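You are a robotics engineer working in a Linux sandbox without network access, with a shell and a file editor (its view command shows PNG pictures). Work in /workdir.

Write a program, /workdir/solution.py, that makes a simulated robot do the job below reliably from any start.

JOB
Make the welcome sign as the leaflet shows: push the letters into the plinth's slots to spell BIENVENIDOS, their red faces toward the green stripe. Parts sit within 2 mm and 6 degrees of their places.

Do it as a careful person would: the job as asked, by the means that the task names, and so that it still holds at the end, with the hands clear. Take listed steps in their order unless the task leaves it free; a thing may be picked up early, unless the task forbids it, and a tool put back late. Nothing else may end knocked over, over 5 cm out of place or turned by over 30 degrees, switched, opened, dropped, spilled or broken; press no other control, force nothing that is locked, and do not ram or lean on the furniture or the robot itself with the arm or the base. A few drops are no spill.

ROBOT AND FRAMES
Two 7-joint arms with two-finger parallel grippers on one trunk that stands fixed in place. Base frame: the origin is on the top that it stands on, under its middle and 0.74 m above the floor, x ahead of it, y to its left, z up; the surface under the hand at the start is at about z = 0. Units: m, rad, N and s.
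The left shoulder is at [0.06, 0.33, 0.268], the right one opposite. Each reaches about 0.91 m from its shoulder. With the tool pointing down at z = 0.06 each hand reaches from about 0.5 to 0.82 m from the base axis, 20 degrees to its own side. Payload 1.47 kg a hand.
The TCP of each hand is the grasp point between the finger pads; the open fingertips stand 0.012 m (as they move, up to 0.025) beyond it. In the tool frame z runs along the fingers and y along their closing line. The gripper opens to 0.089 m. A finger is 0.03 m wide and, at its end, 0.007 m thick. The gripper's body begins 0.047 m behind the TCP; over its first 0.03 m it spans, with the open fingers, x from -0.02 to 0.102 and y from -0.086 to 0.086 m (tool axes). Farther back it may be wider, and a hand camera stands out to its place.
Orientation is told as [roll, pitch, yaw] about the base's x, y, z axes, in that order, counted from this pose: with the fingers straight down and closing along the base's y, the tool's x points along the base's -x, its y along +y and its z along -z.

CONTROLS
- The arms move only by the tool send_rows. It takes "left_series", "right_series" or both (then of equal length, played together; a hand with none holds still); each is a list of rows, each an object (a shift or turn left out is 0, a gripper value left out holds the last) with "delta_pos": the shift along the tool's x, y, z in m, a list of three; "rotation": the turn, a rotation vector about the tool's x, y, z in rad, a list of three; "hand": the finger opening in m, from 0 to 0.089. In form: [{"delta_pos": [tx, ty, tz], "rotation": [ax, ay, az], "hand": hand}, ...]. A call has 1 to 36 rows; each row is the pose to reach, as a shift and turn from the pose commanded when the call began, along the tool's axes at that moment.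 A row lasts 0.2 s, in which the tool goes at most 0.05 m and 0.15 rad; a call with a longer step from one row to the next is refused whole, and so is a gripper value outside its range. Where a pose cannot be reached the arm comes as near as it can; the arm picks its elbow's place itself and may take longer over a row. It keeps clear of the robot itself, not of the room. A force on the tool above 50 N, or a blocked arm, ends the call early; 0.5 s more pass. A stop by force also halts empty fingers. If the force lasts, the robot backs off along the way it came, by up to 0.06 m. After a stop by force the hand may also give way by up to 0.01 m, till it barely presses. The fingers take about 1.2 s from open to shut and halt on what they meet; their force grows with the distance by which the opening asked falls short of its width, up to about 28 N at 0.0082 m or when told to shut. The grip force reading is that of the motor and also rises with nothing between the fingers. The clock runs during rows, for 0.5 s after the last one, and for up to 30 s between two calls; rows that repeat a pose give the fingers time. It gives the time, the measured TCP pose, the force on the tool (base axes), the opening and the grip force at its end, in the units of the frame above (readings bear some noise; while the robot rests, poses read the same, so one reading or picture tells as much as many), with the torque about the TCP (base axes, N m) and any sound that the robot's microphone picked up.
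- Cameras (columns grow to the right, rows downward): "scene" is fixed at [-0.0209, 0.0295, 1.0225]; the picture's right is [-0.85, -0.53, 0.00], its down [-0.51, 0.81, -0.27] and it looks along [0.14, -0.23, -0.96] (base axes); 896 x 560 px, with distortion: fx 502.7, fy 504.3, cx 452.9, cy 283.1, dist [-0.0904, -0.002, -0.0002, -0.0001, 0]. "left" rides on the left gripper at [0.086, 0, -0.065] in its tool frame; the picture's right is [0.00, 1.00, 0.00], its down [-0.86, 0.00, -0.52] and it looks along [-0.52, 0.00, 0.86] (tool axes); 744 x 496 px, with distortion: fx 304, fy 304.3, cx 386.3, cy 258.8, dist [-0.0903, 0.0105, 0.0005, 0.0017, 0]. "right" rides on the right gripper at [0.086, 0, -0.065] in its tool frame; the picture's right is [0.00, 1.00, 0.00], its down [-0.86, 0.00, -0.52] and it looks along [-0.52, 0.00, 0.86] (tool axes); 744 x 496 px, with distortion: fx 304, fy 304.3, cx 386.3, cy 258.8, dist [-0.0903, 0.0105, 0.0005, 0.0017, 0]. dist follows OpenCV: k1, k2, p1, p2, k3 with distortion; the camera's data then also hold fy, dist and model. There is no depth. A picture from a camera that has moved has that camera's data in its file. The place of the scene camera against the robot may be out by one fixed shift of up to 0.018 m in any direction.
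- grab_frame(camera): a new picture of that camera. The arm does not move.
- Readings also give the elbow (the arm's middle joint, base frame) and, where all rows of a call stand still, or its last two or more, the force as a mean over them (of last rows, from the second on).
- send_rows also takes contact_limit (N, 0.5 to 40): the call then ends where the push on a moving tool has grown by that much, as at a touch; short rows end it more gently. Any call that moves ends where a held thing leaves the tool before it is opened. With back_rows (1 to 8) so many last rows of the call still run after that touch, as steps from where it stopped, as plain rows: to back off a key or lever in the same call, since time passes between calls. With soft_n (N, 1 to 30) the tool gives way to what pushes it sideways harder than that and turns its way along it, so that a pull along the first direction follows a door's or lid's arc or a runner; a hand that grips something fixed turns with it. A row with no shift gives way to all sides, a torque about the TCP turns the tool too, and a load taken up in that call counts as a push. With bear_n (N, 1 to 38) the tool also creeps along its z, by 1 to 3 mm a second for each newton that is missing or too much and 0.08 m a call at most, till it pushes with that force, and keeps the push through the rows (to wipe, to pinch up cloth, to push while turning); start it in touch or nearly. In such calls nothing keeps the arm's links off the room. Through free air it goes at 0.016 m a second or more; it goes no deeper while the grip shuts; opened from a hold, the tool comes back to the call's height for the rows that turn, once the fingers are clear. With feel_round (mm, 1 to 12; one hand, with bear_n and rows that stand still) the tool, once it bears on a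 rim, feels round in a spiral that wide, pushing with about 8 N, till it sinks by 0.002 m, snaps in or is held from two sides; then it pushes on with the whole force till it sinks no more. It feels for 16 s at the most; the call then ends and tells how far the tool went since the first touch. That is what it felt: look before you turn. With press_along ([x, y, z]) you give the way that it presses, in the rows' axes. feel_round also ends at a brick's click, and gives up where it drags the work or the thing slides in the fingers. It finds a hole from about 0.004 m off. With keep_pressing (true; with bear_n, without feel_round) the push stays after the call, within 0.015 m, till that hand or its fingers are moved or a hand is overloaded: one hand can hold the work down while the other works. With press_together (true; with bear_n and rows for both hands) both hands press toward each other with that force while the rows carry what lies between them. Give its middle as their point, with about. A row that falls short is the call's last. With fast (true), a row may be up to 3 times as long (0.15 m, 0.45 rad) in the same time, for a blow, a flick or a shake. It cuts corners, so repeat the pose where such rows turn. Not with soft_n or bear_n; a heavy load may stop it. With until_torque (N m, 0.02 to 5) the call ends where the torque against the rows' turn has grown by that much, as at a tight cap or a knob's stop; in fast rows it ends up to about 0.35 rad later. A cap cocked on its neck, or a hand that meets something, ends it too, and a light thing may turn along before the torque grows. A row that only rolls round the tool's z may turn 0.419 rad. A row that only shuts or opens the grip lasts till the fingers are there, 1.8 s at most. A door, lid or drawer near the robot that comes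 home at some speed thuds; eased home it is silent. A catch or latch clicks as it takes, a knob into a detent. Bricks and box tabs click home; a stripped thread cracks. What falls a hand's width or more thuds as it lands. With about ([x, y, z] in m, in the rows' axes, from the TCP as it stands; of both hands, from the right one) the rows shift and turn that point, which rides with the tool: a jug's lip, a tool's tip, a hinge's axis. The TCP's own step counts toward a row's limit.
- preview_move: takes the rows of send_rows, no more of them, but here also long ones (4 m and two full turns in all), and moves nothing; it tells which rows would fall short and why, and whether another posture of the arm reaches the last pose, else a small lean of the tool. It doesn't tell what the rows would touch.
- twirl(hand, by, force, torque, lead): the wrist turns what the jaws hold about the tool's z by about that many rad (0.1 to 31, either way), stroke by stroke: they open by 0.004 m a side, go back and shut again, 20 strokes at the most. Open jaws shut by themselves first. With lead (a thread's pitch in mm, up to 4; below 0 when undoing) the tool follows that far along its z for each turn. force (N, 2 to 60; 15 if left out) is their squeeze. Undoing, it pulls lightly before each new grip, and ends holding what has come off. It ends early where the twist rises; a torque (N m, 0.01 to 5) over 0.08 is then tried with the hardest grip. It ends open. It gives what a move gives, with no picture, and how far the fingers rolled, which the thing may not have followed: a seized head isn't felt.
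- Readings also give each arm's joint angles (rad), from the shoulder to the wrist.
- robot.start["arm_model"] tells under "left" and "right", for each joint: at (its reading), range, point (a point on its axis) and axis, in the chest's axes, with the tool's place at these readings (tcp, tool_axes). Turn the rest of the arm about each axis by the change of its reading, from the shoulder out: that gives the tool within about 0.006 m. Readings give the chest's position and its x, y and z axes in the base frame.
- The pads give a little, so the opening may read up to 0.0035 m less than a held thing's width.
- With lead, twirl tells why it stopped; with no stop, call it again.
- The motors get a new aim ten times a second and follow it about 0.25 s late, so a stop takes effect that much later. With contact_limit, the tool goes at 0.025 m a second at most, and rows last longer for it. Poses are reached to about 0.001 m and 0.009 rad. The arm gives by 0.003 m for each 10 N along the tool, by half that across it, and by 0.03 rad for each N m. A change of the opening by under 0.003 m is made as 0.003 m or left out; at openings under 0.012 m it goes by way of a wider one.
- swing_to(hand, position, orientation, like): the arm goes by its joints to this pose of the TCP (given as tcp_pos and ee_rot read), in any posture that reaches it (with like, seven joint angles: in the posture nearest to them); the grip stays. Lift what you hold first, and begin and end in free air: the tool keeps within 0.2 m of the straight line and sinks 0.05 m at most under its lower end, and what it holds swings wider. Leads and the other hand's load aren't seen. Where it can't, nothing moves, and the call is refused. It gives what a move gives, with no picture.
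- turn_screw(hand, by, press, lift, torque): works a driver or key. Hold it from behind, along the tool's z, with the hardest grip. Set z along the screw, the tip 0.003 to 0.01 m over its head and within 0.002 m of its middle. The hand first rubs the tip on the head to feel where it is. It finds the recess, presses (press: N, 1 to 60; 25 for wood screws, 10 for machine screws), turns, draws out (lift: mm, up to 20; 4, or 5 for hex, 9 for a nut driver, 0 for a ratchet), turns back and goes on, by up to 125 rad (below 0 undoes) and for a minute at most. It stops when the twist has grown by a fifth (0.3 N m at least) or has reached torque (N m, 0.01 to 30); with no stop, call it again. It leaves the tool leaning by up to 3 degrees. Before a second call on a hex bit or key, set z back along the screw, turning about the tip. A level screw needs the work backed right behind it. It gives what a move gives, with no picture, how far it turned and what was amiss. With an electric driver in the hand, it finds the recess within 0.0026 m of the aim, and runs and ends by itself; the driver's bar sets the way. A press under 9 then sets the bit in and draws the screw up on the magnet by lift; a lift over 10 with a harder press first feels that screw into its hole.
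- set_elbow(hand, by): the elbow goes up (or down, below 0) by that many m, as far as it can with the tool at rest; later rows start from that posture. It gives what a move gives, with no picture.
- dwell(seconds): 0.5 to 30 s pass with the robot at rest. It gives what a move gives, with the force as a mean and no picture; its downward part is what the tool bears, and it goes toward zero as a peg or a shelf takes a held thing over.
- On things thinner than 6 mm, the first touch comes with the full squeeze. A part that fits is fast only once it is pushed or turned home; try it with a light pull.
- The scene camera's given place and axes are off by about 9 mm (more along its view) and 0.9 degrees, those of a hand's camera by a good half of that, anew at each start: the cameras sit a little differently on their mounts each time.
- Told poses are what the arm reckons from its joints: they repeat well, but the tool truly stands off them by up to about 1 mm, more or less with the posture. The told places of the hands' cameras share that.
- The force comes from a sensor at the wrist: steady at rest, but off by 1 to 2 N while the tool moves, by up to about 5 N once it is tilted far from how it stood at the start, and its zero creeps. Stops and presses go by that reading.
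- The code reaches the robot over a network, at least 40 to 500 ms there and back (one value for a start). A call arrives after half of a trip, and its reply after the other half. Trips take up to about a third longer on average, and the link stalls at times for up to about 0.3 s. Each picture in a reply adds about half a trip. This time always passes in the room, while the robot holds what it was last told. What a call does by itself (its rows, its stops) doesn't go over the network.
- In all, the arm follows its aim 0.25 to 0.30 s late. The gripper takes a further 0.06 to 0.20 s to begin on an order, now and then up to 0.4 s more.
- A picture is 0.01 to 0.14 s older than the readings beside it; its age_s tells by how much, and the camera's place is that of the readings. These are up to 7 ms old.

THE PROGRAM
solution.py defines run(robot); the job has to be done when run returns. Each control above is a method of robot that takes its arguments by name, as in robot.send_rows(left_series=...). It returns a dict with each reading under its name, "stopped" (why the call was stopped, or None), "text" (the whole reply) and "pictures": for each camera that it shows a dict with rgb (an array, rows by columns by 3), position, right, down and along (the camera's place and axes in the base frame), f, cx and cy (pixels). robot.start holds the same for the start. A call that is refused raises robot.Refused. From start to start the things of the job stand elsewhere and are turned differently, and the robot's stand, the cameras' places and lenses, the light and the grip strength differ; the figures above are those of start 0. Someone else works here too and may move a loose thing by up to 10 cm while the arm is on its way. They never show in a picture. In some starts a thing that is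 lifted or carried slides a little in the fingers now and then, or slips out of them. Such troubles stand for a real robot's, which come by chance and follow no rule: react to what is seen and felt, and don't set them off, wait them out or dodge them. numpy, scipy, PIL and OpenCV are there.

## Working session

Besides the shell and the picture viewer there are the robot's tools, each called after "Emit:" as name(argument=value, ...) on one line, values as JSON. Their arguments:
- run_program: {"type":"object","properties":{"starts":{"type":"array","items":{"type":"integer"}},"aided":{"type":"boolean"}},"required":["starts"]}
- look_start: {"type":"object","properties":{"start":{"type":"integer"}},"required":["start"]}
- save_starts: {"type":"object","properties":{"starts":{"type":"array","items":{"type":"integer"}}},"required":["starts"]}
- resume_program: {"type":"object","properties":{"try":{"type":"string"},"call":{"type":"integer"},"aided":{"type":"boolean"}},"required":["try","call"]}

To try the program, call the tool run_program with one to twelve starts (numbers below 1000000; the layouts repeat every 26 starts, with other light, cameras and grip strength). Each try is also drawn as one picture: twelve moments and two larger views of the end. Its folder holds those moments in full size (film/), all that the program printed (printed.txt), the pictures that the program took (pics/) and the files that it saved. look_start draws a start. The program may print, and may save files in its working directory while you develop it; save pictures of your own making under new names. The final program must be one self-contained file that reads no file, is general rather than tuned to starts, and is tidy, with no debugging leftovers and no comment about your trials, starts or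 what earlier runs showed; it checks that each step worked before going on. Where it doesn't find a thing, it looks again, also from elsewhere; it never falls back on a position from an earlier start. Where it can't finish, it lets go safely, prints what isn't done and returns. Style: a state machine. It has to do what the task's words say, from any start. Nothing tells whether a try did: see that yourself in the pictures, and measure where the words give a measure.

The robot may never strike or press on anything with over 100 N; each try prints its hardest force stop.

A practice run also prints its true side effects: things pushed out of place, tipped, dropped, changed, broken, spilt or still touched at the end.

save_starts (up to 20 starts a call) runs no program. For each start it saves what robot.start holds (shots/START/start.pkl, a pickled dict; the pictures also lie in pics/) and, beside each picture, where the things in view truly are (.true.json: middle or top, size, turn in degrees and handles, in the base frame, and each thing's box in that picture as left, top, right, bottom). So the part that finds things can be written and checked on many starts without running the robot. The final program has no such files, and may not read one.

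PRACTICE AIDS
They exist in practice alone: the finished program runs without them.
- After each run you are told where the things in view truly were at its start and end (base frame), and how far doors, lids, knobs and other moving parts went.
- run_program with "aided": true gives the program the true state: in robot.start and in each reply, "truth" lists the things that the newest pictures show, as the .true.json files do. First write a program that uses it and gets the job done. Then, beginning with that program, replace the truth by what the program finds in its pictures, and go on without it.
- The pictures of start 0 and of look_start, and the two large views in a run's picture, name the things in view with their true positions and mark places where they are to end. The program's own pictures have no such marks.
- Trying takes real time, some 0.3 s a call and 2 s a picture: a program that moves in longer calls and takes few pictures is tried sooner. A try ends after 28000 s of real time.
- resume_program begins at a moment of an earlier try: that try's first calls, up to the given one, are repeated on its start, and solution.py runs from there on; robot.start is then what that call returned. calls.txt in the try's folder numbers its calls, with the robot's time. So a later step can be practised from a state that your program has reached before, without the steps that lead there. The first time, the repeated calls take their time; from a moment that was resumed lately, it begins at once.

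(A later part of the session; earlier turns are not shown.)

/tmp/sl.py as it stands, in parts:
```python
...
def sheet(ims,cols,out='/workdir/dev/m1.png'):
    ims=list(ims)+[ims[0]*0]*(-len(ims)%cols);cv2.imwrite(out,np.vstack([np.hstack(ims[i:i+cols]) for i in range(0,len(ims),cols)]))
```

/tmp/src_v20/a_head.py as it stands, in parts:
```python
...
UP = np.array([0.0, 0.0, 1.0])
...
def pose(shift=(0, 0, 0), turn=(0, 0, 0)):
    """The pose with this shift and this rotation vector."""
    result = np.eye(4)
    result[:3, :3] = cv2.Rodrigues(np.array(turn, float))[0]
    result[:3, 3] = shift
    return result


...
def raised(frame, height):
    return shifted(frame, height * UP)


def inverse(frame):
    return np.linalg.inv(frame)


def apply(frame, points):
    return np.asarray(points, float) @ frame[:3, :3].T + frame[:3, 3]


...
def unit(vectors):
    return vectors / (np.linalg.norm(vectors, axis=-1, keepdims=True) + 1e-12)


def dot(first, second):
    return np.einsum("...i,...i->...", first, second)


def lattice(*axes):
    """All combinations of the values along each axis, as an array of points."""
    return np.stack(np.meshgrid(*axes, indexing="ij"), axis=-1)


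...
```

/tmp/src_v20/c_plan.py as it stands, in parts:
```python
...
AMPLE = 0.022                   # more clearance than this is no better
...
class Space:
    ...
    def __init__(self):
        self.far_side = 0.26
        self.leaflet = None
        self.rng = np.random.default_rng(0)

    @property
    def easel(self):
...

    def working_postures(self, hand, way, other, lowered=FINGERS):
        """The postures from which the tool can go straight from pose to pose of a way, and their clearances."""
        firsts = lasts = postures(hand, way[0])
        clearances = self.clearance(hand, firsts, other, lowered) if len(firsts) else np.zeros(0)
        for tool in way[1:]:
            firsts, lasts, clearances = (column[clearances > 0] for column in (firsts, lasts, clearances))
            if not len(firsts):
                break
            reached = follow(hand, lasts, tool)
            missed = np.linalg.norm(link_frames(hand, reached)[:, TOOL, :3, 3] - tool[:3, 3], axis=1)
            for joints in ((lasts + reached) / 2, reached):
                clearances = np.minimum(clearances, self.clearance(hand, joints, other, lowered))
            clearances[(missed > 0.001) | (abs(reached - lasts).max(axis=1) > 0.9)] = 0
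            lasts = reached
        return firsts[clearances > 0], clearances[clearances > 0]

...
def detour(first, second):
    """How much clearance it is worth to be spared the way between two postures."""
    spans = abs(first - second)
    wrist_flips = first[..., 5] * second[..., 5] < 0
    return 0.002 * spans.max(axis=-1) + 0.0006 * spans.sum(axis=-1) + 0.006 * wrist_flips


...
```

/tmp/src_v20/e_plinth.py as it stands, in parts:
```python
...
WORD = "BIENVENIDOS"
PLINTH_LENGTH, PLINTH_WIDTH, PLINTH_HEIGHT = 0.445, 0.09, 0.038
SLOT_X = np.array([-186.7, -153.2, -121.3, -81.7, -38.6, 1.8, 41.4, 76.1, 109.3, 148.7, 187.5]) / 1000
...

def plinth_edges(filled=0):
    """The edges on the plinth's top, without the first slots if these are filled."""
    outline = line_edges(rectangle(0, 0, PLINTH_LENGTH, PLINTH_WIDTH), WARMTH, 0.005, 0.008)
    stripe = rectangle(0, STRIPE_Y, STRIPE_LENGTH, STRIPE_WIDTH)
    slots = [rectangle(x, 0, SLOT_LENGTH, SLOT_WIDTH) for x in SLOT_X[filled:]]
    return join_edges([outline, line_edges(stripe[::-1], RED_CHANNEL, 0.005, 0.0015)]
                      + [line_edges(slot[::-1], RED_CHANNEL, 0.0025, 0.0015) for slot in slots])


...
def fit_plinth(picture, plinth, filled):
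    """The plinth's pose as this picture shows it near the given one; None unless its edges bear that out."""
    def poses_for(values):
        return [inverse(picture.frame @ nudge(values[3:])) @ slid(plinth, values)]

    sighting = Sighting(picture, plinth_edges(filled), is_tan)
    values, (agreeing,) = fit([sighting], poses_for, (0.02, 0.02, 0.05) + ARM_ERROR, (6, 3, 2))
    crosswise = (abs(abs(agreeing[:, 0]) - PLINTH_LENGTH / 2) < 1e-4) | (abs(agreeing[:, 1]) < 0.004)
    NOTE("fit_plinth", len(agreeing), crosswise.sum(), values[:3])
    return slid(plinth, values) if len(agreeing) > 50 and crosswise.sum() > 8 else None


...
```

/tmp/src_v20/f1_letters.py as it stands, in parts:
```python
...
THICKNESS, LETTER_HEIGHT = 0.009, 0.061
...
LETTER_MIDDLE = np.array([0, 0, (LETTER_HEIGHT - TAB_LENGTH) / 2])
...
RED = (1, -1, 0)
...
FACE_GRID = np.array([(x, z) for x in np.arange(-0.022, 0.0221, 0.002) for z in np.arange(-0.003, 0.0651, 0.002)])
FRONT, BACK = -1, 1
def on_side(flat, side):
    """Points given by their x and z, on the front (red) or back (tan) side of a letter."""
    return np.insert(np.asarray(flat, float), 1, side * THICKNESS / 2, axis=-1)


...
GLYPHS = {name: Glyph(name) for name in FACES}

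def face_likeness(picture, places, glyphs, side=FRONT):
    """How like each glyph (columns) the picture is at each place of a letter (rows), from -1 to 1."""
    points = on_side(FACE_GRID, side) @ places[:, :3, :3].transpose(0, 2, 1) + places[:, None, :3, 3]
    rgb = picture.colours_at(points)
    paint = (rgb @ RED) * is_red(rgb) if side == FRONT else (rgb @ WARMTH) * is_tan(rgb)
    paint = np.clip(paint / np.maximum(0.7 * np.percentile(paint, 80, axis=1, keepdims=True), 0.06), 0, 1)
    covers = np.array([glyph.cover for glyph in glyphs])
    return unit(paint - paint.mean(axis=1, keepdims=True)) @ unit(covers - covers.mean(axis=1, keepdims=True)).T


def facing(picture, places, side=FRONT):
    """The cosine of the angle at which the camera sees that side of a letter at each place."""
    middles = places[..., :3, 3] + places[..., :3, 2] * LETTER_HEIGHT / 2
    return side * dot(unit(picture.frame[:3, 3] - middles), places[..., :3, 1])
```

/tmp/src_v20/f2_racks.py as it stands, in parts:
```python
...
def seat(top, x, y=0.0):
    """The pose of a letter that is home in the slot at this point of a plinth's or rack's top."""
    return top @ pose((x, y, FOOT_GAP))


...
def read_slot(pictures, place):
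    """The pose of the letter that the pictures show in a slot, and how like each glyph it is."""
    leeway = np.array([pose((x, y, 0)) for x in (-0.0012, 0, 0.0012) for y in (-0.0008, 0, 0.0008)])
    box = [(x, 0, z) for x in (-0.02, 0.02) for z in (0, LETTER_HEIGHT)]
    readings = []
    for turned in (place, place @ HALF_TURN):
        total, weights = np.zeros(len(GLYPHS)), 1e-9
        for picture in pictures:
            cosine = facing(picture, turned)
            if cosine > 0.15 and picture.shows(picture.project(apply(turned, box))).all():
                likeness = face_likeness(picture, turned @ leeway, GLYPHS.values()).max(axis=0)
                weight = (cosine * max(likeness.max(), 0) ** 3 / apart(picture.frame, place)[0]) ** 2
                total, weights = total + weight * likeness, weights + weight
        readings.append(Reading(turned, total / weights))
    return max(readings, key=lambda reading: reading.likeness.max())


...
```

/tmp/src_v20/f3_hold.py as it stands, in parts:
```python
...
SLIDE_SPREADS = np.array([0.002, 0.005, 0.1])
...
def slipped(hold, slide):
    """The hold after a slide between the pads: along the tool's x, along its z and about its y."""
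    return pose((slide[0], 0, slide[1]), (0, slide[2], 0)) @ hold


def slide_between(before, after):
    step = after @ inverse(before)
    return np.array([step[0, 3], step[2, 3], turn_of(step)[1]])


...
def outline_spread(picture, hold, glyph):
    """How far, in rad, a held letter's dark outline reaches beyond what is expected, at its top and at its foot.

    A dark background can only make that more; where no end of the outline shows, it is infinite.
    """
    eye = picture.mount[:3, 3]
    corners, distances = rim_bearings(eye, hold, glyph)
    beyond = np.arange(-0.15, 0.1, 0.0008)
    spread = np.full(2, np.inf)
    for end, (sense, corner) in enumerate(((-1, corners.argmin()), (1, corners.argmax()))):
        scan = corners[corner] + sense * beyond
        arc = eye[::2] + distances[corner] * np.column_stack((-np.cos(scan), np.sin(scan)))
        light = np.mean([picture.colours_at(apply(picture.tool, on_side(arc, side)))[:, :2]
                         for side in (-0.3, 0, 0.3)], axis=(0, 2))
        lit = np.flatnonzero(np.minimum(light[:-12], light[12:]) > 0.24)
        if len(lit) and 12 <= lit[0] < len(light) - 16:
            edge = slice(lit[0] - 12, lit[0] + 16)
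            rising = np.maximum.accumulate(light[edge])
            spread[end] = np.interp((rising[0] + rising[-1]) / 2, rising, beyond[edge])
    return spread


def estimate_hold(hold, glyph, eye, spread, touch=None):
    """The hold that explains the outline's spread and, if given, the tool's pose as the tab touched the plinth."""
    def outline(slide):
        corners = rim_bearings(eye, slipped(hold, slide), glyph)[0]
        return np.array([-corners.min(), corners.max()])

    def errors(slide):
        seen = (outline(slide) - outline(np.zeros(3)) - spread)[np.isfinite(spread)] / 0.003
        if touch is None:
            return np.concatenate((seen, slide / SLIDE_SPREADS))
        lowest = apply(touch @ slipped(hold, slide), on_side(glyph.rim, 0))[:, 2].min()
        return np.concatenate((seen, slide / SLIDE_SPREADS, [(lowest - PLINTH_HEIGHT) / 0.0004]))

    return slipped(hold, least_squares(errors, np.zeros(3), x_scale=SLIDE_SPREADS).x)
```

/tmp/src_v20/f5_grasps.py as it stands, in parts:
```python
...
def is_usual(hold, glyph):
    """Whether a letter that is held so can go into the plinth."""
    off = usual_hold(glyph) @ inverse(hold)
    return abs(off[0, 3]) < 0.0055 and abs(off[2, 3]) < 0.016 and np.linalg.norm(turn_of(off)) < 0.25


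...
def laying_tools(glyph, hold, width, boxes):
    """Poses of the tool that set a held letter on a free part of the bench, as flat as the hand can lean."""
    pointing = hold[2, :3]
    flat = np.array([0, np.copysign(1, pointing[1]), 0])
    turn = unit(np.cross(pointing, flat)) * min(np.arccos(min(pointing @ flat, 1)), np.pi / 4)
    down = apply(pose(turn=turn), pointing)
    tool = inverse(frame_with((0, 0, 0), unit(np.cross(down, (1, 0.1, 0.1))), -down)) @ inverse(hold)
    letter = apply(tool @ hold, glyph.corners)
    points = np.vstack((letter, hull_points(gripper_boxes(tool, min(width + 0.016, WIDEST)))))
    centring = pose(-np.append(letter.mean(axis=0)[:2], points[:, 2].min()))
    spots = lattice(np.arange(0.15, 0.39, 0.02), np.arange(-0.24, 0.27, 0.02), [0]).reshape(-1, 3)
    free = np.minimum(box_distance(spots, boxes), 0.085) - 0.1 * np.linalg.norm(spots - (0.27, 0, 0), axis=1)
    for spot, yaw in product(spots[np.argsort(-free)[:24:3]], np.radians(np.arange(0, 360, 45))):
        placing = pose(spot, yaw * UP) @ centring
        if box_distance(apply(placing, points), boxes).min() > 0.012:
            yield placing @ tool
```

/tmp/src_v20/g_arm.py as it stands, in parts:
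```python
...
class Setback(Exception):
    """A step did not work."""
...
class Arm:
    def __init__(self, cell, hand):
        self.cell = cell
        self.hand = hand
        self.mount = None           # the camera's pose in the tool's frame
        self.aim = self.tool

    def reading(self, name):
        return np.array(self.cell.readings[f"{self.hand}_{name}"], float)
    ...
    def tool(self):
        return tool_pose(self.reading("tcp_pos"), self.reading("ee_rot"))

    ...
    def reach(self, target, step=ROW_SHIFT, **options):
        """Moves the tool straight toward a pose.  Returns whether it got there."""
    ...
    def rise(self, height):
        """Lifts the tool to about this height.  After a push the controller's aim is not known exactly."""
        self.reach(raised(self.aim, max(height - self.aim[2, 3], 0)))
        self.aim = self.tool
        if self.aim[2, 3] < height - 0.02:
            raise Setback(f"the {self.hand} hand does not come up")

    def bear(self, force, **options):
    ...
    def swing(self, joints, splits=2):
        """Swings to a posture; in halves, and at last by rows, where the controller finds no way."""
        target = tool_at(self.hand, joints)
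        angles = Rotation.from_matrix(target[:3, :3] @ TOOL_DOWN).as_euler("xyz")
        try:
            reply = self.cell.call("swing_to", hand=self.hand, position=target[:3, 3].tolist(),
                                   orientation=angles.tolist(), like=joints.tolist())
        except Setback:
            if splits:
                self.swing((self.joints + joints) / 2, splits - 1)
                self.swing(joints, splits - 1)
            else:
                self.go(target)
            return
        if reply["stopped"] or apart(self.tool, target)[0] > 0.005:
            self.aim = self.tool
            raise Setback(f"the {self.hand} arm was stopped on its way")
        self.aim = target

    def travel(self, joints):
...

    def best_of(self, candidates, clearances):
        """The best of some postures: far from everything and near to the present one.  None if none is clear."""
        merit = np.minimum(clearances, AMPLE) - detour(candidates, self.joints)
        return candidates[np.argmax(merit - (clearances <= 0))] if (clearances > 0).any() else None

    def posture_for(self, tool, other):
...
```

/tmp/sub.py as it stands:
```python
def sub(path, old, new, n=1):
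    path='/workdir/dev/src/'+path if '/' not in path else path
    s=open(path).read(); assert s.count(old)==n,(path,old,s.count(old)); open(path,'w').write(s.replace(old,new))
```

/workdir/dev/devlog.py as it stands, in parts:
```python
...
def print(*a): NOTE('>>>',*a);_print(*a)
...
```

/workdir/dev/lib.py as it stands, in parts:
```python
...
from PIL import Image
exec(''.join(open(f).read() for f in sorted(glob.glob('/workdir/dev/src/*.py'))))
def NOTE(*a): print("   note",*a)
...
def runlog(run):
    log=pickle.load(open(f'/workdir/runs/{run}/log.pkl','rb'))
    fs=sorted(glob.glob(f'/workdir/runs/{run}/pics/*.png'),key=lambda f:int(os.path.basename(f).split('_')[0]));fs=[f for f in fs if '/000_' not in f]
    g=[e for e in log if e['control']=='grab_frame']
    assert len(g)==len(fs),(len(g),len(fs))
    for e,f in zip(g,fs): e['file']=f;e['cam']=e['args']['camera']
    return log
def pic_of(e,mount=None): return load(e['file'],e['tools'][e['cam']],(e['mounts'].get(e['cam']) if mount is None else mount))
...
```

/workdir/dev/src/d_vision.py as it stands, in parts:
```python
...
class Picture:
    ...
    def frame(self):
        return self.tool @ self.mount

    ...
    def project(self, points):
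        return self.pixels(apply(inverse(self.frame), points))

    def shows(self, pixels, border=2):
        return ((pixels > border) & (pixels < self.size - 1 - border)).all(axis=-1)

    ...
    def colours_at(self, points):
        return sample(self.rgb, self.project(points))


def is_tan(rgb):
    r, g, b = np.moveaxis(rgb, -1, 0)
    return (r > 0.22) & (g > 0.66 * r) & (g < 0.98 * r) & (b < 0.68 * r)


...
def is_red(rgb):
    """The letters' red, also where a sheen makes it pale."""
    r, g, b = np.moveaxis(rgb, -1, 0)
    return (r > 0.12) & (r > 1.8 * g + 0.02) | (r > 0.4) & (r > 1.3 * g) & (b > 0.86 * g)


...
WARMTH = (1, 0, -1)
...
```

```bash
cd /workdir; cat > /tmp/e.py <<'E'
exec(open('/tmp/sub.py').read())
sub('f3_hold.py','''    beyond = np.arange(-0.15, 0.1, 0.0008)
''','''    beyond = np.arange(-np.ptp(corners) / 2, 0.2, 0.0008)
''')
sub('f3_hold.py','''        seen = (outline(slide) - outline(np.zeros(3)) - spread)[np.isfinite(spread)] / 0.003
        if touch is None:
            return np.concatenate((seen, slide / SLIDE_SPREADS))
        lowest = apply(touch @ slipped(hold, slide), on_side(glyph.rim, 0))[:, 2].min()
        return np.concatenate((seen, slide / SLIDE_SPREADS, [(lowest - PLINTH_HEIGHT) / 0.0004]))
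''','''        seen = (outline(slide) - outline(np.zeros(3)) - spread)[np.isfinite(spread)] / 0.003
        unlikely = slide / SLIDE_SPREADS
        unlikely[1] = np.arcsinh(unlikely[1])       # a long slide goes the way that the letter's weight pulls
        if touch is None:
            return np.concatenate((seen, unlikely))
        lowest = apply(touch @ slipped(hold, slide), on_side(glyph.rim, 0))[:, 2].min()
        return np.concatenate((seen, unlikely, [(lowest - PLINTH_HEIGHT) / 0.0004]))
''')
E
python3 /tmp/e.py; cat > /tmp/t53.py <<'E'
exec(open('/tmp/sl.py').read())
for run in ['020_start5','020_start15','018_start15','018_start18','018_start2','018_start20','018_start4','018_start9']:
    log=runlog(run);out=[]
    for e in log:
        if e['control']!='grab_frame' or e['job'].get('hold') is None: continue
        j=e['job'];p=pic_of(e);g=GLYPHS[j['letter']]
        if not is_usual(j['hold'],g): continue
        tr=[t for t in e['reply'].get('truth',[]) if 'letter' in t['name'] and np.linalg.norm(np.array(t['centre'])-apply(p.tool,(0,0,0.035)))<0.035]
        if not tr: continue
        sp=outline_spread(p,j['hold'],g);h=estimate_hold(j['hold'],g,p.mount[:3,3],sp)
        true=apply(inverse(p.tool),tr[0]['centre']);est=apply(h,LETTER_MIDDLE)
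        d=(est-true)*1000;sl=(true-apply(j['hold'],LETTER_MIDDLE))*1000
        out.append((d[0],d[2]))
        if abs(d[[0,2]]).max()>1.6 or abs(sl[2])>6 or not np.isfinite(sp).all(): print(run,e['n'],g.name,'z%.0f'%(p.tool[2,3]*1000),'spread',(sp*125).round(1),'slide',sl[[0,2]].round(1),'err',d[[0,2]].round(1),'rot %.1f'%np.degrees(slide_between(j['hold'],h)[2]),tr[0]['tilt'])
    print(run,len(out),np.median(out,axis=0),np.std(out,axis=0))
E
python3 /tmp/t53.py
```

```text
020_start5 78 B z180 spread [-29.2  12.7] slide [-0.5 32.3] err [-0.6  1.3] rot -2.3 2
020_start5 84 B z180 spread [-29.1  14.3] slide [ 1.5 31.7] err [-1.   1.2] rot 0.5 1
020_start5 90 B z180 spread [-29.1  15.3] slide [ 3.2 30.4] err [-1.6  2. ] rot 2.4 3
020_start5 96 B z180 spread [-29.1  16.4] slide [ 4.  30.3] err [-1.3  1.5] rot 4.4 5
020_start5 102 B z180 spread [-29.2  15.7] slide [ 4.6 29.4] err [-2.6  2.8] rot 3.0 7
020_start5 108 B z180 spread [-29.3  10.7] slide [ 5.7 29.2] err [-8.8  5.1] rot -6.1 8
020_start5 114 B z180 spread [-29.6  19.1] slide [ 6.8 29.3] err [-1.1  1.2] rot 9.2 10
020_start5 120 B z179 spread [-30.   20.7] slide [ 8.5 28.1] err [-1.   1.6] rot 11.9 12
020_start5 126 B z179 spread [-30.3  22. ] slide [ 9.6 28. ] err [-0.7  1.1] rot 14.0 14
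020_start5 132 B z179 spread [-30.7  23.2] slide [10.5 27.1] err [-0.3  1.3] rot 15.9 16
020_start5 138 B z179 spread [-31.2   inf] slide [13.  26.1] err [-12.6   9.7] rot 0.4 19
020_start5 144 B z179 spread [-31.8   inf] slide [14.1 25.8] err [-13.7  10.8] rot 0.4 22
020_start5 150 B z179 spread [-32.3   inf] slide [15.6 25.1] err [-15.2  12.1] rot 0.4 24
020_start5 156 B z179 spread [-32.8   inf] slide [16.7 24.1] err [-16.3  13.8] rot 0.3 26
020_start5 162 B z179 spread [-33.3   inf] slide [17.3 23.1] err [-16.9  15.5] rot 0.3 29
020_start5 165 B z122 spread [-33.6   inf] slide [18.6 23. ] err [-18.2  16. ] rot 0.3 30
020_start5 171 B z179 spread [-34.6   inf] slide [22.3 19.1] err [-21.9  21.3] rot 0.3 39
020_start5 174 B z119 spread [-31.8   inf] slide [21.7 19.2] err [-21.3  17.3] rot 0.4 38
020_start5 180 B z179 spread [-35.1   inf] slide [23.5 17.1] err [-23.1  24.1] rot 0.3 44
020_start5 183 B z120 spread [-31.9   inf] slide [23.6 17.4] err [-23.2  19.3] rot 0.4 44
020_start5 189 B z180 spread [-34.9   inf] slide [25.  16.4] err [-24.6  24.6] rot 0.3 47
020_start5 192 B z120 spread [-31.8   inf] slide [24.9 16.3] err [-24.5  20.3] rot 0.4 47
020_start5 246 I z179 spread [1. 1.] slide [-0.5 -0.4] err [ 1.6 -0.7] rot 2.1 5
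020_start5 249 I z119 spread [1.4 1.1] slide [-0.6 -0.5] err [ 1.8 -1. ] rot 2.4 5
020_start5 28 [-2.0799  2.4065] [9.6653 8.528 ]
020_start15 8 [-0.4977  0.8344] [0.5183 0.2924]
018_start15 110 B z179 spread [-11.3   5.1] slide [ 0.9 10.9] err [-0.7  0.8] rot 0.1 0
018_start15 113 B z120 spread [-11.3   5.1] slide [ 0.2 11. ] err [0.1 0.7] rot 0.1 0
018_start15 3 [-0.2881  0.8227] [0.2945 0.0794]
018_start18 4 [1.1674 0.1992] [0.4109 0.3254]
018_start2 6 [-0.1475  0.2561] [0.1942 0.2819]
018_start20 168 V z179 spread [ 4.3 -0.1] slide [-0.3 -0.1] err [ 2.4 -5.4] rot 3.3 0
018_start20 193 E z179 spread [ 2. -0.] slide [-0.2 -0.6] err [ 1.1 -1.8] rot 1.6 0
018_start20 219 N z180 spread [-4.2 -1.1] slide [-1.6  4. ] err [-1.3  1.6] rot -5.3 8
018_start20 222 N z120 spread [-4.2 -1.1] slide [-1.1  4.4] err [-1.8  1.2] rot -5.3 8
018_start20 22 [-0.1045  0.5012] [0.8048 1.3924]
018_start4 314 O z180 spread [-1.4 -0.1] slide [-2.2 -0.7] err [1.6 2.1] rot -1.3 0
018_start4 22 [0.1014 0.5583] [0.4654 0.5039]
018_start9 173 V z120 spread [ 3.3 -0.4] slide [ 0.  -0.7] err [ 1.4 -3.8] rot 2.5 0
018_start9 193 E z180 spread [-10.6   5.2] slide [ 0.4 12.2] err [-0.4  0.5] rot -0.6 0
018_start9 196 E z119 spread [-10.6   5.2] slide [ 0.3 11.6] err [-0.3  1.1] rot -0.5 0
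018_start9 219 N z180 spread [-8.2  3.6] slide [-0.3  9. ] err [-0.2  1.1] rot -1.3 0
018_start9 222 N z120 spread [-8.2  3.6] slide [-0.   9.3] err [-0.4  0.8] rot -1.2 0
018_start9 24 [-0.2664  0.5523] [0.5104 0.9521]
```

```bash
cd /workdir; grep -h "^seated" runs/01[78]*/notes.txt runs/020*/notes.txt | tr -d '[]' | awk '{printf "%s/%.1f,%.1f  ",$2,$3,$4}'; echo; grep -h "^short" runs/01[78]*/notes.txt runs/020*/notes.txt | tr -d '[]' | awk '{printf "%s  ",$2}'; echo; sed -n '/== CHOOSE/,/== CHOOSE/p' runs/018_start4/notes.txt | sed -n 1,36p | cut -c1-190; grep -A14 CHECK_SIGN runs/018_start4/notes.txt | cut -c1-160
```

```text
0.3/0.9,-0.3  1.0/0.9,-0.3  0.1/-0.2,0.0  0.2/0.2,-0.1  -0.2/-0.8,-0.6  -0.4/0.2,-0.4  0.2/0.1,-0.2  0.5/0.0,0.1  0.1/0.5,-0.5  -0.1/0.5,-0.2  0.1/0.2,0.2  0.0/0.1,-0.2  -0.4/0.6,-0.1  0.4/0.6,-0.0  -0.2/0.3,-0.2  0.2/0.3,0.2  0.1/1.0,-0.2  -0.1/0.9,-0.4  0.4/0.6,-0.5  0.1/0.2,-0.7  -0.3/0.4,-0.4  -0.1/1.0,-0.3  0.2/-0.3,-0.1  -0.2/0.9,-0.5  0.2/0.2,-0.3  -0.1/0.3,-0.1  0.8/0.4,-0.1  -0.1/0.9,-0.5  0.2/0.1,0.1  0.2/-0.5,0.1  -0.0/-0.2,0.3  0.6/-1.3,0.0  -0.0/0.0,0.2  0.5/-0.1,0.1  0.5/0.0,0.2  -0.1/-0.4,-0.1  2.6/-0.2,-0.0  0.1/0.0,-0.1  0.1/0.4,0.1  -0.0/0.4,0.1  0.2/0.3,-0.1  0.3/0.0,-0.3  0.6/0.5,-0.1  -0.2/0.7,-0.1  -22.2/-6.3,-0.1  10.2/3.6,1.4  9.1/-2.8,3.3  1.2/-0.3,2.4  
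9.972209016126388e-05  9.999999999982245e-05  -8.984814835540783e-05  -0.0001898481483554107  -0.00020134791010452402  -0.00020106225414383283  -0.0002996470156258757  -0.00029893973825986103  0.009900119470765759  -0.00039426323397688534  -0.00019992377906693365  -0.00019989780018669218  -1.5959455978986625e-16  9.120493373038219e-08  3.1024273489110854e-07  4.124588914716787e-07  0.00010027831176460944  0.00010017591215057131  9.979408701146081e-05  9.969208642963967e-05  0.009899564112586454  -0.0001989093582190002  0.00010010119996609751  9.999999999984327e-05  1.0078024449688971e-07  -8.093482941195357e-05  0.011300942201100748  -0.00038984158618735054  0.00970018090492223  1.0196690002454989e-05  0.0002987547278085201  0.0002984069727402505  0.01010069870000238  -0.00040442210391998523  -0.0001995577490653752  -0.0003003717132529504  -0.0001947502663543904  -0.0001947502663543904  -0.00010087168081622522  -0.00010111549385327656  6.115247242616251e-08  -9.966150749114028e-05  0.0003996603051231451  0.00029966030512314223  0.011644300746283844  -0.00014961586703750307  0.013099046138035197  0.001514561067834902  0.011100549546749015  -0.0005974831572702899  0.009458008233362  -0.002331041035711974  0.010200441387731261  -0.00039920147770644565  0.0009895062149068087  -0.00011402472428426874  0.010302325904809909  7.449869317770197e-06  -6.104944399717288e-05  -0.0001569700681123068  0.010499347953336687  0.0005051371148874426  0.0008001903410317368  0.0008001903410317368  0.01103497594853041  0.000536769972294425  -9.536773381130931e-05  -9.547071765713538e-05  0.0002036203148663568  6.181430364876617e-06  0.4  3.7  0.2  0.3  11.4  11.2  0.3  9.7  11.3  9.5  0.2  0.0  -0.3  0.4  -0.1  0.2  0.4  0.2  0.6  0.2  11.3  0.2  0.3  0.1  0.3  0.2  0.9  0.0  0.3  0.3  0.1  1.8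  0.2  0.5  0.6  -0.1  2.9  0.2  0.3  0.4  0.4  0.3  0.7  0.3  11.4  14.1  11.2  11.0  
== CHOOSE
choose B right [('right', 0.032)]
== PICK
   #63 102.2 swing r [192.5 -487.9 212.7] [-4.4 -15.5 26.4] F[0.5, 0.0, 0.5] g29.9 q[-1.1,-1.1,-0.1,2.9,0.2,1.3,1.5]  
   #64 104.2 swing r [175.8 -521.1 190.1] [-0.1 0.1 90.0] F[0.4, -0.3, -0.2] g29.9 q[-0.0,-1.3,-0.8,2.8,-0.7,1.6,1.3]  
   #66 pic right
fit_rack 114 [-0.001  -0.0001  0.0012]
   #67 106.9 send_ r [175.8 -519.3 109.6] [-0.1 0.0 89.9] F[-0.1, 0.4, 0.3] g29.9   
   #68 109.2 send_ r [175.2 -519.8 69.9] [-0.1 0.0 89.9] F[-0.1, 0.0, 0.0] g29.9  cont=8 
   #69 110.7 send_ r [175.2 -519.8 69.9] [-0.1 0.0 89.8] F[0.2, -0.1, 0.0] g8.6   
   #70 112.4 send_ r [175.4 -519.8 90.1] [-0.1 0.0 89.8] F[0.2, -0.2, -0.3] g8.6   
   #71 113.9 send_ r [175.3 -519.2 190.6] [0.0 0.0 89.9] F[0.2, -0.1, -0.2] g8.6   
== CARRY
   #72 117.4 swing r [291.0 -296.8 190.1] [0.1 -0.1 -71.9] F[0.2, 0.1, 0.1] g8.6 q[1.2,-1.3,-0.8,2.8,-0.8,1.6,-1.0]  
== ALIGN
   #73 119.0 send_ r [270.4 -303.5 179.8] [0.1 -0.1 -72.1] F[-0.1, -0.2, -0.1] g8.6  cont=8 
   #75 pic right ('b', 'in tool', array([-0.7,  0.2, 26.9]), 1)
fit_plinth 198 38 [-0.0007  0.0012 -0.007 ]
   #76 123.6 send_ r [268.0 -304.5 120.6] [0.1 0.0 -72.6] F[0.0, -0.1, -0.1] g8.6  cont=8 
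   #78 pic right ('b', 'in tool', array([-0.9,  0.7, 26.3]), 1)
fit_plinth 180 30 [-0.0004 -0.0001  0.    ]
spread [[-0.5, 0.2], [-0.5, 0.2]]
   #79 126.2 send_ r [268.0 -305.7 107.2] [0.0 0.0 -72.6] F[0.2, 0.0, -0.1] g8.6  cont=8 
   #80 128.8 send_ r [268.6 -305.1 101.3] [0.1 0.0 -72.6] F[0.2, 0.2, 0.3] g8.6  cont=3 the force on the tool changed by as much as was asked
hold [-0.3878  0.9358 -0.1478] [ 0.3787  0.4118 -0.6236]
   #81 129.6 send_ r [268.0 -305.9 110.0] [0.1 0.9 -72.5] F[-0.2, 0.2, -0.1] g8.6   
== INSERT
   #82 130.6 send_ r [289.1 -299.5 109.3] [0.0 0.9 -72.6] F[-0.2, -0.1, -0.4] g8.6   
   #83 133.8 send_ r [289.3 -298.8 90.1] [0.1 0.8 -72.5] F[0.6, -0.1, 0.2] g8.6  cont=5 the force on the tool changed by as much as was asked
short 0.2 [ 0.6466 -0.0053]
   #84 135.7 send_ r [289.5 -298.6 89.8] [0.2 0.9 -72.7] F[-0.2, -0.1, 10.1] g8.6  bear=10 soft=2 
seated -0.1 [ 0.8728 -0.3612]
== RELEASE
   #85 138.0 send_ r [289.5 -298.5 89.8] [0.1 0.9 -72.5] F[0.2, 0.1, 0.0] g29.5   
   #86 139.7 send_ r [288.6 -298.9 186.2] [0.1 0.9 -72.5] F[0.1, 0.5, -0.2] g29.5   
== CHOOSE
== CHECK_SIGN
   #360 616.1 swing r [321.6 -217.7 217.8] [0.1 -30.1 -162.6] F[0.4, 1.1, 0.1] g29.5 q[-0.9,-0.4,1.1,2.2,0.3,1.7,-0.3]  
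   #362 pic right
   #363 619.4 swing r [285.5 -105.0 216.7] [0.0 -30.1 -162.6] F[-0.1, 1.1, 0.0] g29.5 q[-0.8,-0.4,1.3,2.1,0.4,1.7,-0.0]  
   #365 pic right
   #366 622.1 swing r [249.3 10.2 217.2] [0.4 -30.0 -162.6] F[0.0, 1.5, -0.3] g29.5 q[-1.0,-0.6,1.6,1.9,0.7,1.8,0.1]  
   #368 pic right
== FINISH
```

```bash
cd /workdir; cat > /tmp/t54.py <<'E'
exec(open('/tmp/sl.py').read())
ims=[]
for run in ['018_start20','018_start4','018_start9']:
    log=runlog(run)
    es=[e for e in log if e['control']=='grab_frame' and e['job']['filled']==11]
    ims+=[cv2.resize(cv2.imread(e['file']),None,fx=0.75,fy=0.75,interpolation=cv2.INTER_AREA) for e in es[:3]]
sheet(ims,3)
E
python3 /tmp/t54.py
```

```text
(no output)
```

View /workdir/dev/m1.png

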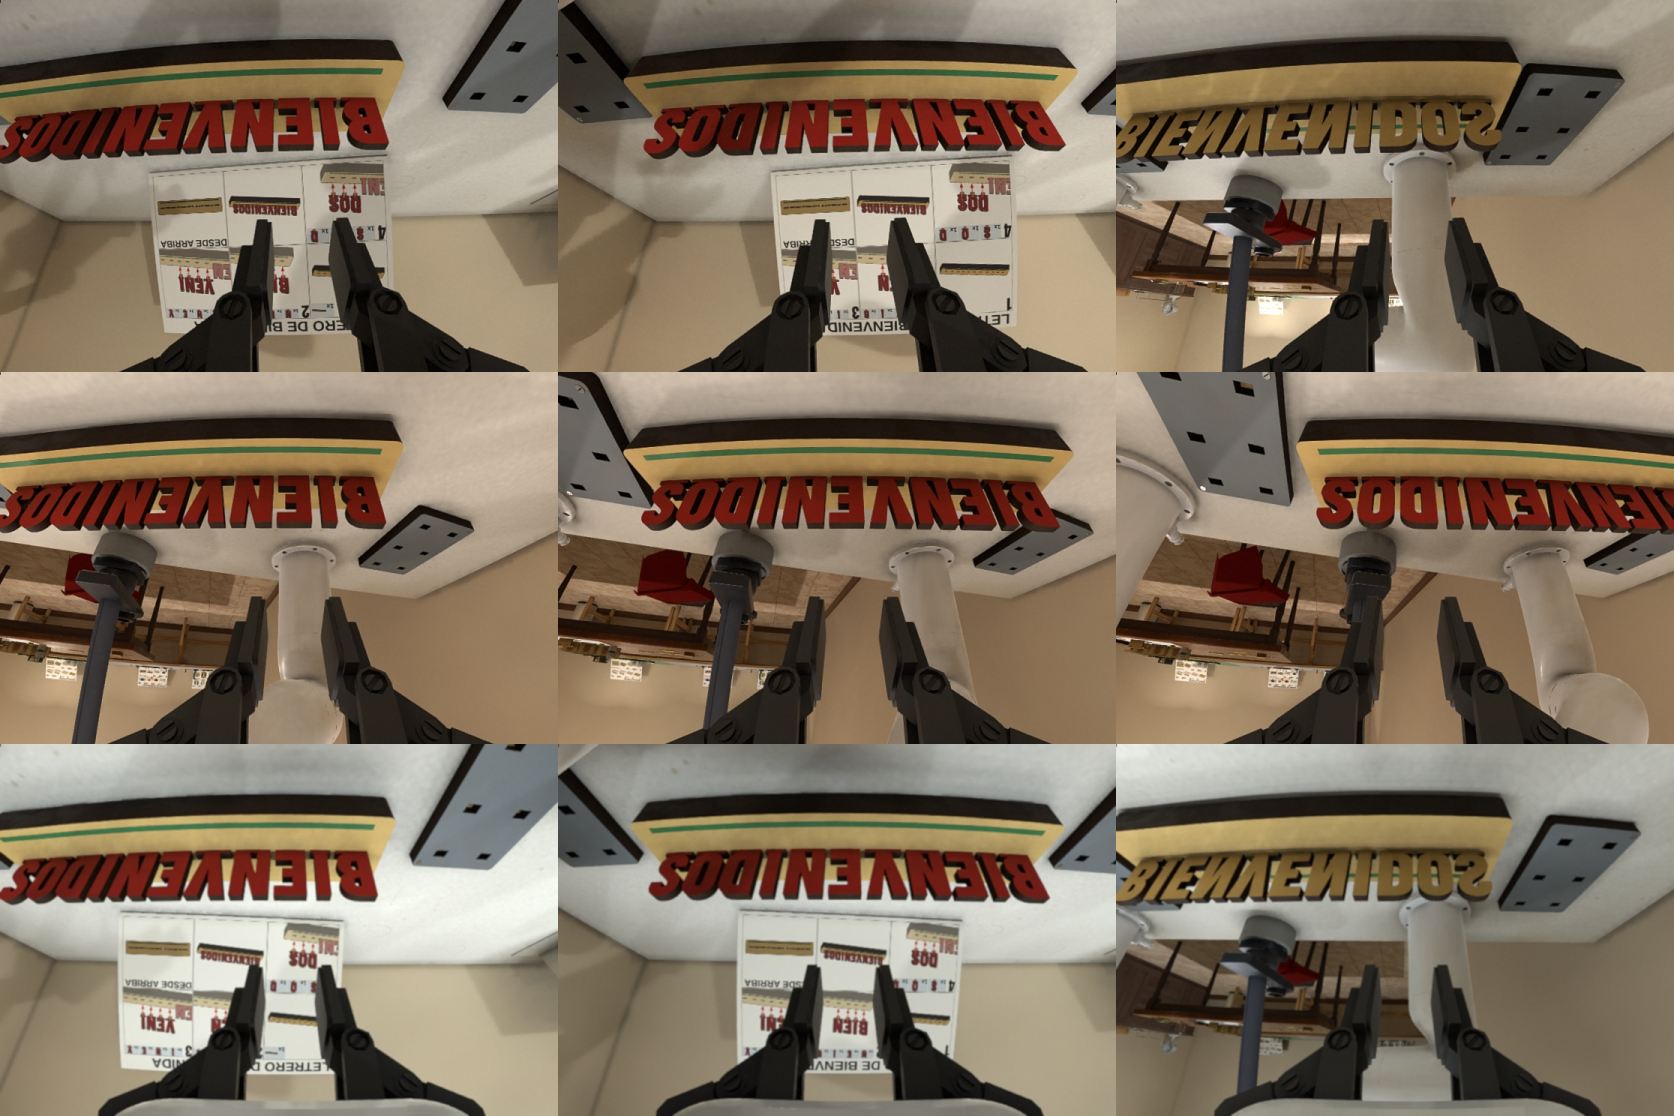

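```bash
cd /workdir; cat > /tmp/e.py <<'E'
exec(open('/tmp/sub.py').read())
# --- plinth: a list of the empty slots instead of a count
f='e_plinth.py'
sub(f,'''def plinth_edges(filled=0):
    """The edges on the plinth's top, without the first slots if these are filled."""''','''def plinth_edges(empty):
    """The edges on the plinth's top, with those of the empty slots, which are given by their numbers."""''')
sub(f,'SLOT_X[filled:]','SLOT_X[empty]',3)
s=open('/workdir/dev/src/'+f).read().replace('filled=0','empty').replace('filled','empty');open('/workdir/dev/src/'+f,'w').write(s)
sub(f,'crosswise.sum() > 8 else','crosswise.sum() > min(4 * len(empty), 8) else')
# --- planning: variety on retries
f='c_plan.py'
sub(f,'''        self.leaflet = None
        self.rng = np.random.default_rng(0)
''','''        self.leaflet = None
        self.rng = np.random.default_rng(0)
        self.variety = 0.0          # above zero, the choice between postures is partly left to chance
''')
sub(f,'''    def working_postures(self''','''    def merit(self, clearances):
        return np.minimum(clearances, AMPLE) + self.rng.normal(0, self.variety, len(clearances))

    def working_postures(self''')
f='g_arm.py'
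sub(f,'''        self.aim = self.tool

    def reading''','''        self.aim = self.tool        # the pose last commanded
        self.perch = self.tool      # where the last swing ended, in free air

    def reading''')
sub(f,'''        """Lifts the tool to about this height.  After a push the controller's aim is not known exactly."""
        self.reach(raised(self.aim, max(height - self.aim[2, 3], 0)))
        self.aim = self.tool
        if self.aim[2, 3] < height - 0.02:
            raise Setback(f"the {self.hand} hand does not come up")
''','''        """Lifts the tool to about this height: straight up, or else back to where it came down from."""
        self.reach(raised(self.aim, max(height - self.aim[2, 3], 0)))
        if self.tool[2, 3] < height - 0.02 and not self.reach(self.perch, contact_limit=8):
            raise Setback(f"the {self.hand} hand does not come up")
        self.aim = self.tool
''')
sub(f,'''            raise Setback(f"the {self.hand} arm was stopped on its way")
        self.aim = target
''','''            raise Setback(f"the {self.hand} arm was stopped on its way")
        self.aim = self.perch = target
''')
sub(f,'''    def best_of(self, candidates, clearances):
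        """The best of some postures: far from everything and near to the present one.  None if none is clear."""
        merit = np.minimum(clearances, AMPLE) - detour(candidates, self.joints)
        return candidates[np.argmax(merit - (clearances <= 0))] if (clearances > 0).any() else None
''','''    def merit(self, candidates, clearances):
        """How good some postures are: far from everything and near to the present one."""
        return self.cell.space.merit(clearances) - detour(candidates, self.joints) - (clearances <= 0)

    def best_of(self, candidates, clearances):
        """The best of some postures; None if none is clear."""
        return candidates[self.merit(candidates, clearances).argmax()] if (clearances > 0).any() else None
''')
f='f5_grasps.py'
sub(f,'''    """Poses of the tool that set a held letter on a free part of the bench, as flat as the hand can lean."""
    pointing = hold[2, :3]
    flat = np.array([0, np.copysign(1, pointing[1]), 0])
    turn = unit(np.cross(pointing, flat)) * min(np.arccos(min(pointing @ flat, 1)), np.pi / 4)
''','''    """Poses of the tool that set a held letter on a free part of the bench.

    One that is held from its top is stood on its tab, any other laid as flat as the hand can lean.
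    """
    pointing = hold[2, :3]
    rest = -UP if pointing[2] < -0.7 else np.array([0, np.copysign(1, pointing[1]), 0])
    turn = unit(np.cross(pointing, rest)) * min(np.arccos(min(pointing @ rest, 1)), np.pi / 4)
''')
f='f1_letters.py'
sub(f,'''def face_likeness(picture, places, glyphs, side=FRONT):
    """How like each glyph (columns) the picture is at each place of a letter (rows), from -1 to 1."""
    points = on_side(FACE_GRID, side) @ places[:, :3, :3].transpose(0, 2, 1) + places[:, None, :3, 3]
    rgb = picture.colours_at(points)
    paint = (rgb @ RED) * is_red(rgb) if side == FRONT else (rgb @ WARMTH) * is_tan(rgb)
''','''def face_likeness(picture, places, glyphs):
    """How like each glyph's red face (columns) the picture is at each place of a letter (rows), from -1 to 1."""
    points = on_side(FACE_GRID, FRONT) @ places[:, :3, :3].transpose(0, 2, 1) + places[:, None, :3, 3]
    rgb = picture.colours_at(points)
    paint = (rgb @ RED) * is_red(rgb)
''')
sub(f,'''def facing(picture, places, side=FRONT):
    """The cosine of the angle at which the camera sees that side of a letter at each place."""
    middles = places[..., :3, 3] + places[..., :3, 2] * LETTER_HEIGHT / 2
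    return side * dot(unit(picture.frame[:3, 3] - middles), places[..., :3, 1])
''','''def facing(picture, place):
    """The cosine of the angle at which the camera sees a letter's red face; zero if it is out of the picture."""
    corners = apply(place, [(x, 0, z) for x in (-0.02, 0.02) for z in (0, LETTER_HEIGHT)])
    cosine = unit(corners.mean(axis=0) - picture.frame[:3, 3]) @ place[:3, 1]
    return cosine * picture.shows(picture.project(corners)).all()


def stands_at(picture, glyph, place):
    """Whether the picture shows this letter's red face within 2 mm and 6 degrees of a place."""
    offsets = lattice(np.arange(-4, 5) * 0.0006, np.arange(-4, 10) * 0.0006, np.radians(np.arange(-8, 9, 2)))
    offsets = offsets.reshape(-1, 3)
    middle = pose(LETTER_MIDDLE)
    places = np.array([place @ middle @ pose((x, 0, z), (0, turn, 0)) @ inverse(middle) for x, z, turn in offsets])
    likeness = face_likeness(picture, places, GLYPHS.values())
    own = likeness[:, list(GLYPHS).index(glyph.name)]
    x, z, turn = offsets[own.argmax()]
    NOTE("stands", glyph.name, "%.2f %.2f %.2f" % (facing(picture, place), own.max(), likeness.max()), offsets[own.argmax()] * (1000, 1000, 57.3))
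    return own.max() > max(0.7, likeness.max() - 0.015) and np.hypot(x, z) < 0.002 and abs(turn) < np.radians(6)
''')
f='f2_racks.py'
sub(f,'''    box = [(x, 0, z) for x in (-0.02, 0.02) for z in (0, LETTER_HEIGHT)]
''','')
sub(f,'if cosine > 0.15 and picture.shows(picture.project(apply(turned, box))).all():','if cosine > 0.15:')
E
python3 /tmp/e.py; cat > /tmp/t55.py <<'E'
exec(open('/workdir/dev/lib.py').read())
for run in ['018_start20','018_start4','018_start9']:
    log=runlog(run)
    es=[e for e in log if e['control']=='grab_frame' and e['job']['filled']==11]
    for e in es:
        p=pic_of(e);P=fit_plinth(p,e['job']['plinth'],[])
        for k,n in enumerate(WORD):
            if facing(p,seat(P,SLOT_X[k]))>0.4:
                t=time.time();r=stands_at(p,GLYPHS[n],seat(P,SLOT_X[k]))
                if not r: print('^^^^^^^^',time.time()-t)
E
python3 /tmp/t55.py | cut -c9- | paste - - - | cut -c1-170
```

```text
fit_plinth 257 14 [ 0.0013 -0.0003 -0.0001]	stands B 0.66 0.98 0.98 [ 0.  -0.6  0. ]	stands I 0.69 0.62 0.62 [0.  0.6 0. ]
 0.08784031867980957	stands E 0.70 0.86 0.86 [-1.2     0.      2.0001]	stands N 0.69 0.98 0.98 [-0.6  0.6  0. ]
stands V 0.66 0.97 0.97 [-0.6  0.6  0. ]	stands E 0.62 0.86 0.86 [-1.2 -0.6  0. ]	stands N 0.57 0.95 0.95 [-0.6  0.6  0. ]
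stands I 0.53 0.51 0.51 [-0.6  0.6  0. ]	 0.08343887329101562	stands D 0.49 0.91 0.91 [-1.2  0.   0. ]
stands O 0.45 0.90 0.90 [-0.6  0.   0. ]	fit_plinth 280 18 [ 0.0011  0.0004 -0.0006]	stands B 0.53 0.97 0.97 [0. 0. 0.]
stands I 0.57 0.61 0.61 [0.  0.6 0. ]	 0.08403301239013672	stands E 0.61 0.88 0.88 [-1.2 -0.6  0. ]
stands N 0.65 0.96 0.96 [0.  0.6 0. ]	stands V 0.68 0.97 0.97 [0.  0.6 0. ]	stands E 0.70 0.87 0.87 [-1.8 -0.6  0. ]
stands N 0.69 0.98 0.98 [-0.6  0.6  0. ]	stands I 0.67 0.54 0.54 [-0.6     0.6    -2.0001]	 0.08586382865905762
stands D 0.63 0.94 0.94 [-1.2  0.6  0. ]	stands O 0.59 0.94 0.94 [-0.6  0.   0. ]	stands S 0.54 0.91 0.91 [ 0.  -0.6  0. ]
fit_plinth 138 16 [ 0.     -0.001  -0.0011]	fit_plinth 199 14 [ 0.0008 -0.0006  0.0019]	stands B 0.67 0.97 0.97 [ 0.  -0.6  0. ]
stands I 0.70 0.63 0.63 [0. 0. 0.]	 0.09243988990783691	stands E 0.71 0.87 0.87 [-0.6    -0.6    -2.0001]
stands N 0.70 0.97 0.97 [-0.6  0.6  0. ]	stands V 0.67 0.96 0.96 [-0.6  0.   0. ]	stands E 0.63 0.86 0.86 [-1.2 -0.6  0. ]
stands N 0.58 0.94 0.94 [-0.6  0.6  0. ]	stands I 0.54 0.52 0.52 [-0.6  0.6  0. ]	 0.08786344528198242
stands D 0.50 0.91 0.91 [-0.6  0.   0. ]	stands O 0.46 0.89 0.89 [0. 0. 0.]	fit_plinth 214 15 [ 0.0013 -0.0003  0.0019]
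stands B 0.55 0.97 0.97 [-0.6 -0.6  0. ]	stands I 0.59 0.62 0.62 [-0.6  0.   0. ]	 0.08884882926940918
stands E 0.62 0.87 0.87 [-1.8 -1.2  0. ]	 0.09422945976257324	stands N 0.67 0.96 0.96 [-0.6  0.   0. ]
stands V 0.70 0.97 0.97 [-0.6  0.   0. ]	stands E 0.71 0.86 0.86 [-0.6 -1.2  0. ]	stands N 0.70 0.97 0.97 [-1.2  0.6  0. ]
stands I 0.67 0.56 0.56 [-0.6  0.   0. ]	 0.0901944637298584	stands D 0.64 0.95 0.95 [-1.2  0.   0. ]
stands O 0.60 0.93 0.93 [-0.6  0.   0. ]	stands S 0.55 0.91 0.91 [-0.6 -0.6  0. ]	fit_plinth 197 15 [0.0014 0.0003 0.0024]
stands E 0.49 0.86 0.86 [-1.2 -0.6  0. ]	stands N 0.53 0.94 0.94 [0. 0. 0.]	stands V 0.58 0.94 0.94 [-0.6  0.   0. ]
stands E 0.63 0.87 0.87 [-1.8 -1.2  0. ]	 0.09177637100219727	stands N 0.67 0.97 0.97 [-0.6  0.   0. ]
stands I 0.70 0.55 0.55 [-0.6  0.   0. ]	 0.09184980392456055	stands D 0.71 0.98 0.98 [-0.6  0.   0. ]
stands O 0.70 0.98 0.98 [-0.6  0.   0. ]	stands S 0.68 0.94 0.94 [ 0.  -0.6  0. ]	fit_plinth 273 17 [0.0005 0.0014 0.001 ]
stands B 0.69 0.97 0.97 [0.  0.6 0. ]	stands I 0.71 0.62 0.62 [0. 0. 0.]	 0.09659981727600098
stands E 0.72 0.90 0.90 [-1.2  0.6  0. ]	stands N 0.71 0.95 0.95 [-0.6  0.6  0. ]	stands V 0.68 0.96 0.96 [-0.6  0.6  0. ]
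stands E 0.64 0.87 0.87 [-1.8  0.   0. ]	stands N 0.59 0.91 0.91 [0.  0.6 0. ]	stands I 0.55 0.51 0.51 [0.  0.6 0. ]
 0.09716558456420898	stands D 0.52 0.83 0.83 [-0.6     0.6    -2.0001]	stands O 0.48 0.80 0.80 [-0.6  0.6  0. ]
fit_plinth 289 20 [0.0012 0.0004 0.0018]	stands B 0.57 0.95 0.95 [ 0.6 -0.6  0. ]	stands I 0.60 0.60 0.60 [0.6 0.  0. ]
 0.10535812377929688	stands E 0.64 0.88 0.88 [-0.6  0.   0. ]	stands N 0.68 0.93 0.93 [0.6 0.  0. ]
stands V 0.71 0.95 0.95 [0. 0. 0.]	stands E 0.72 0.88 0.88 [-1.2     0.      2.0001]	stands N 0.71 0.97 0.97 [-0.6  0.   0. ]
stands I 0.68 0.57 0.57 [-0.6  0.   0. ]	 0.10049247741699219	stands D 0.65 0.92 0.92 [-1.2 -0.6  0. ]
stands O 0.61 0.88 0.88 [-1.2  0.   0. ]	stands S 0.56 0.90 0.90 [-1.2  0.   0. ]	fit_plinth 149 15 [-0.001  -0.0004  0.0016]
```

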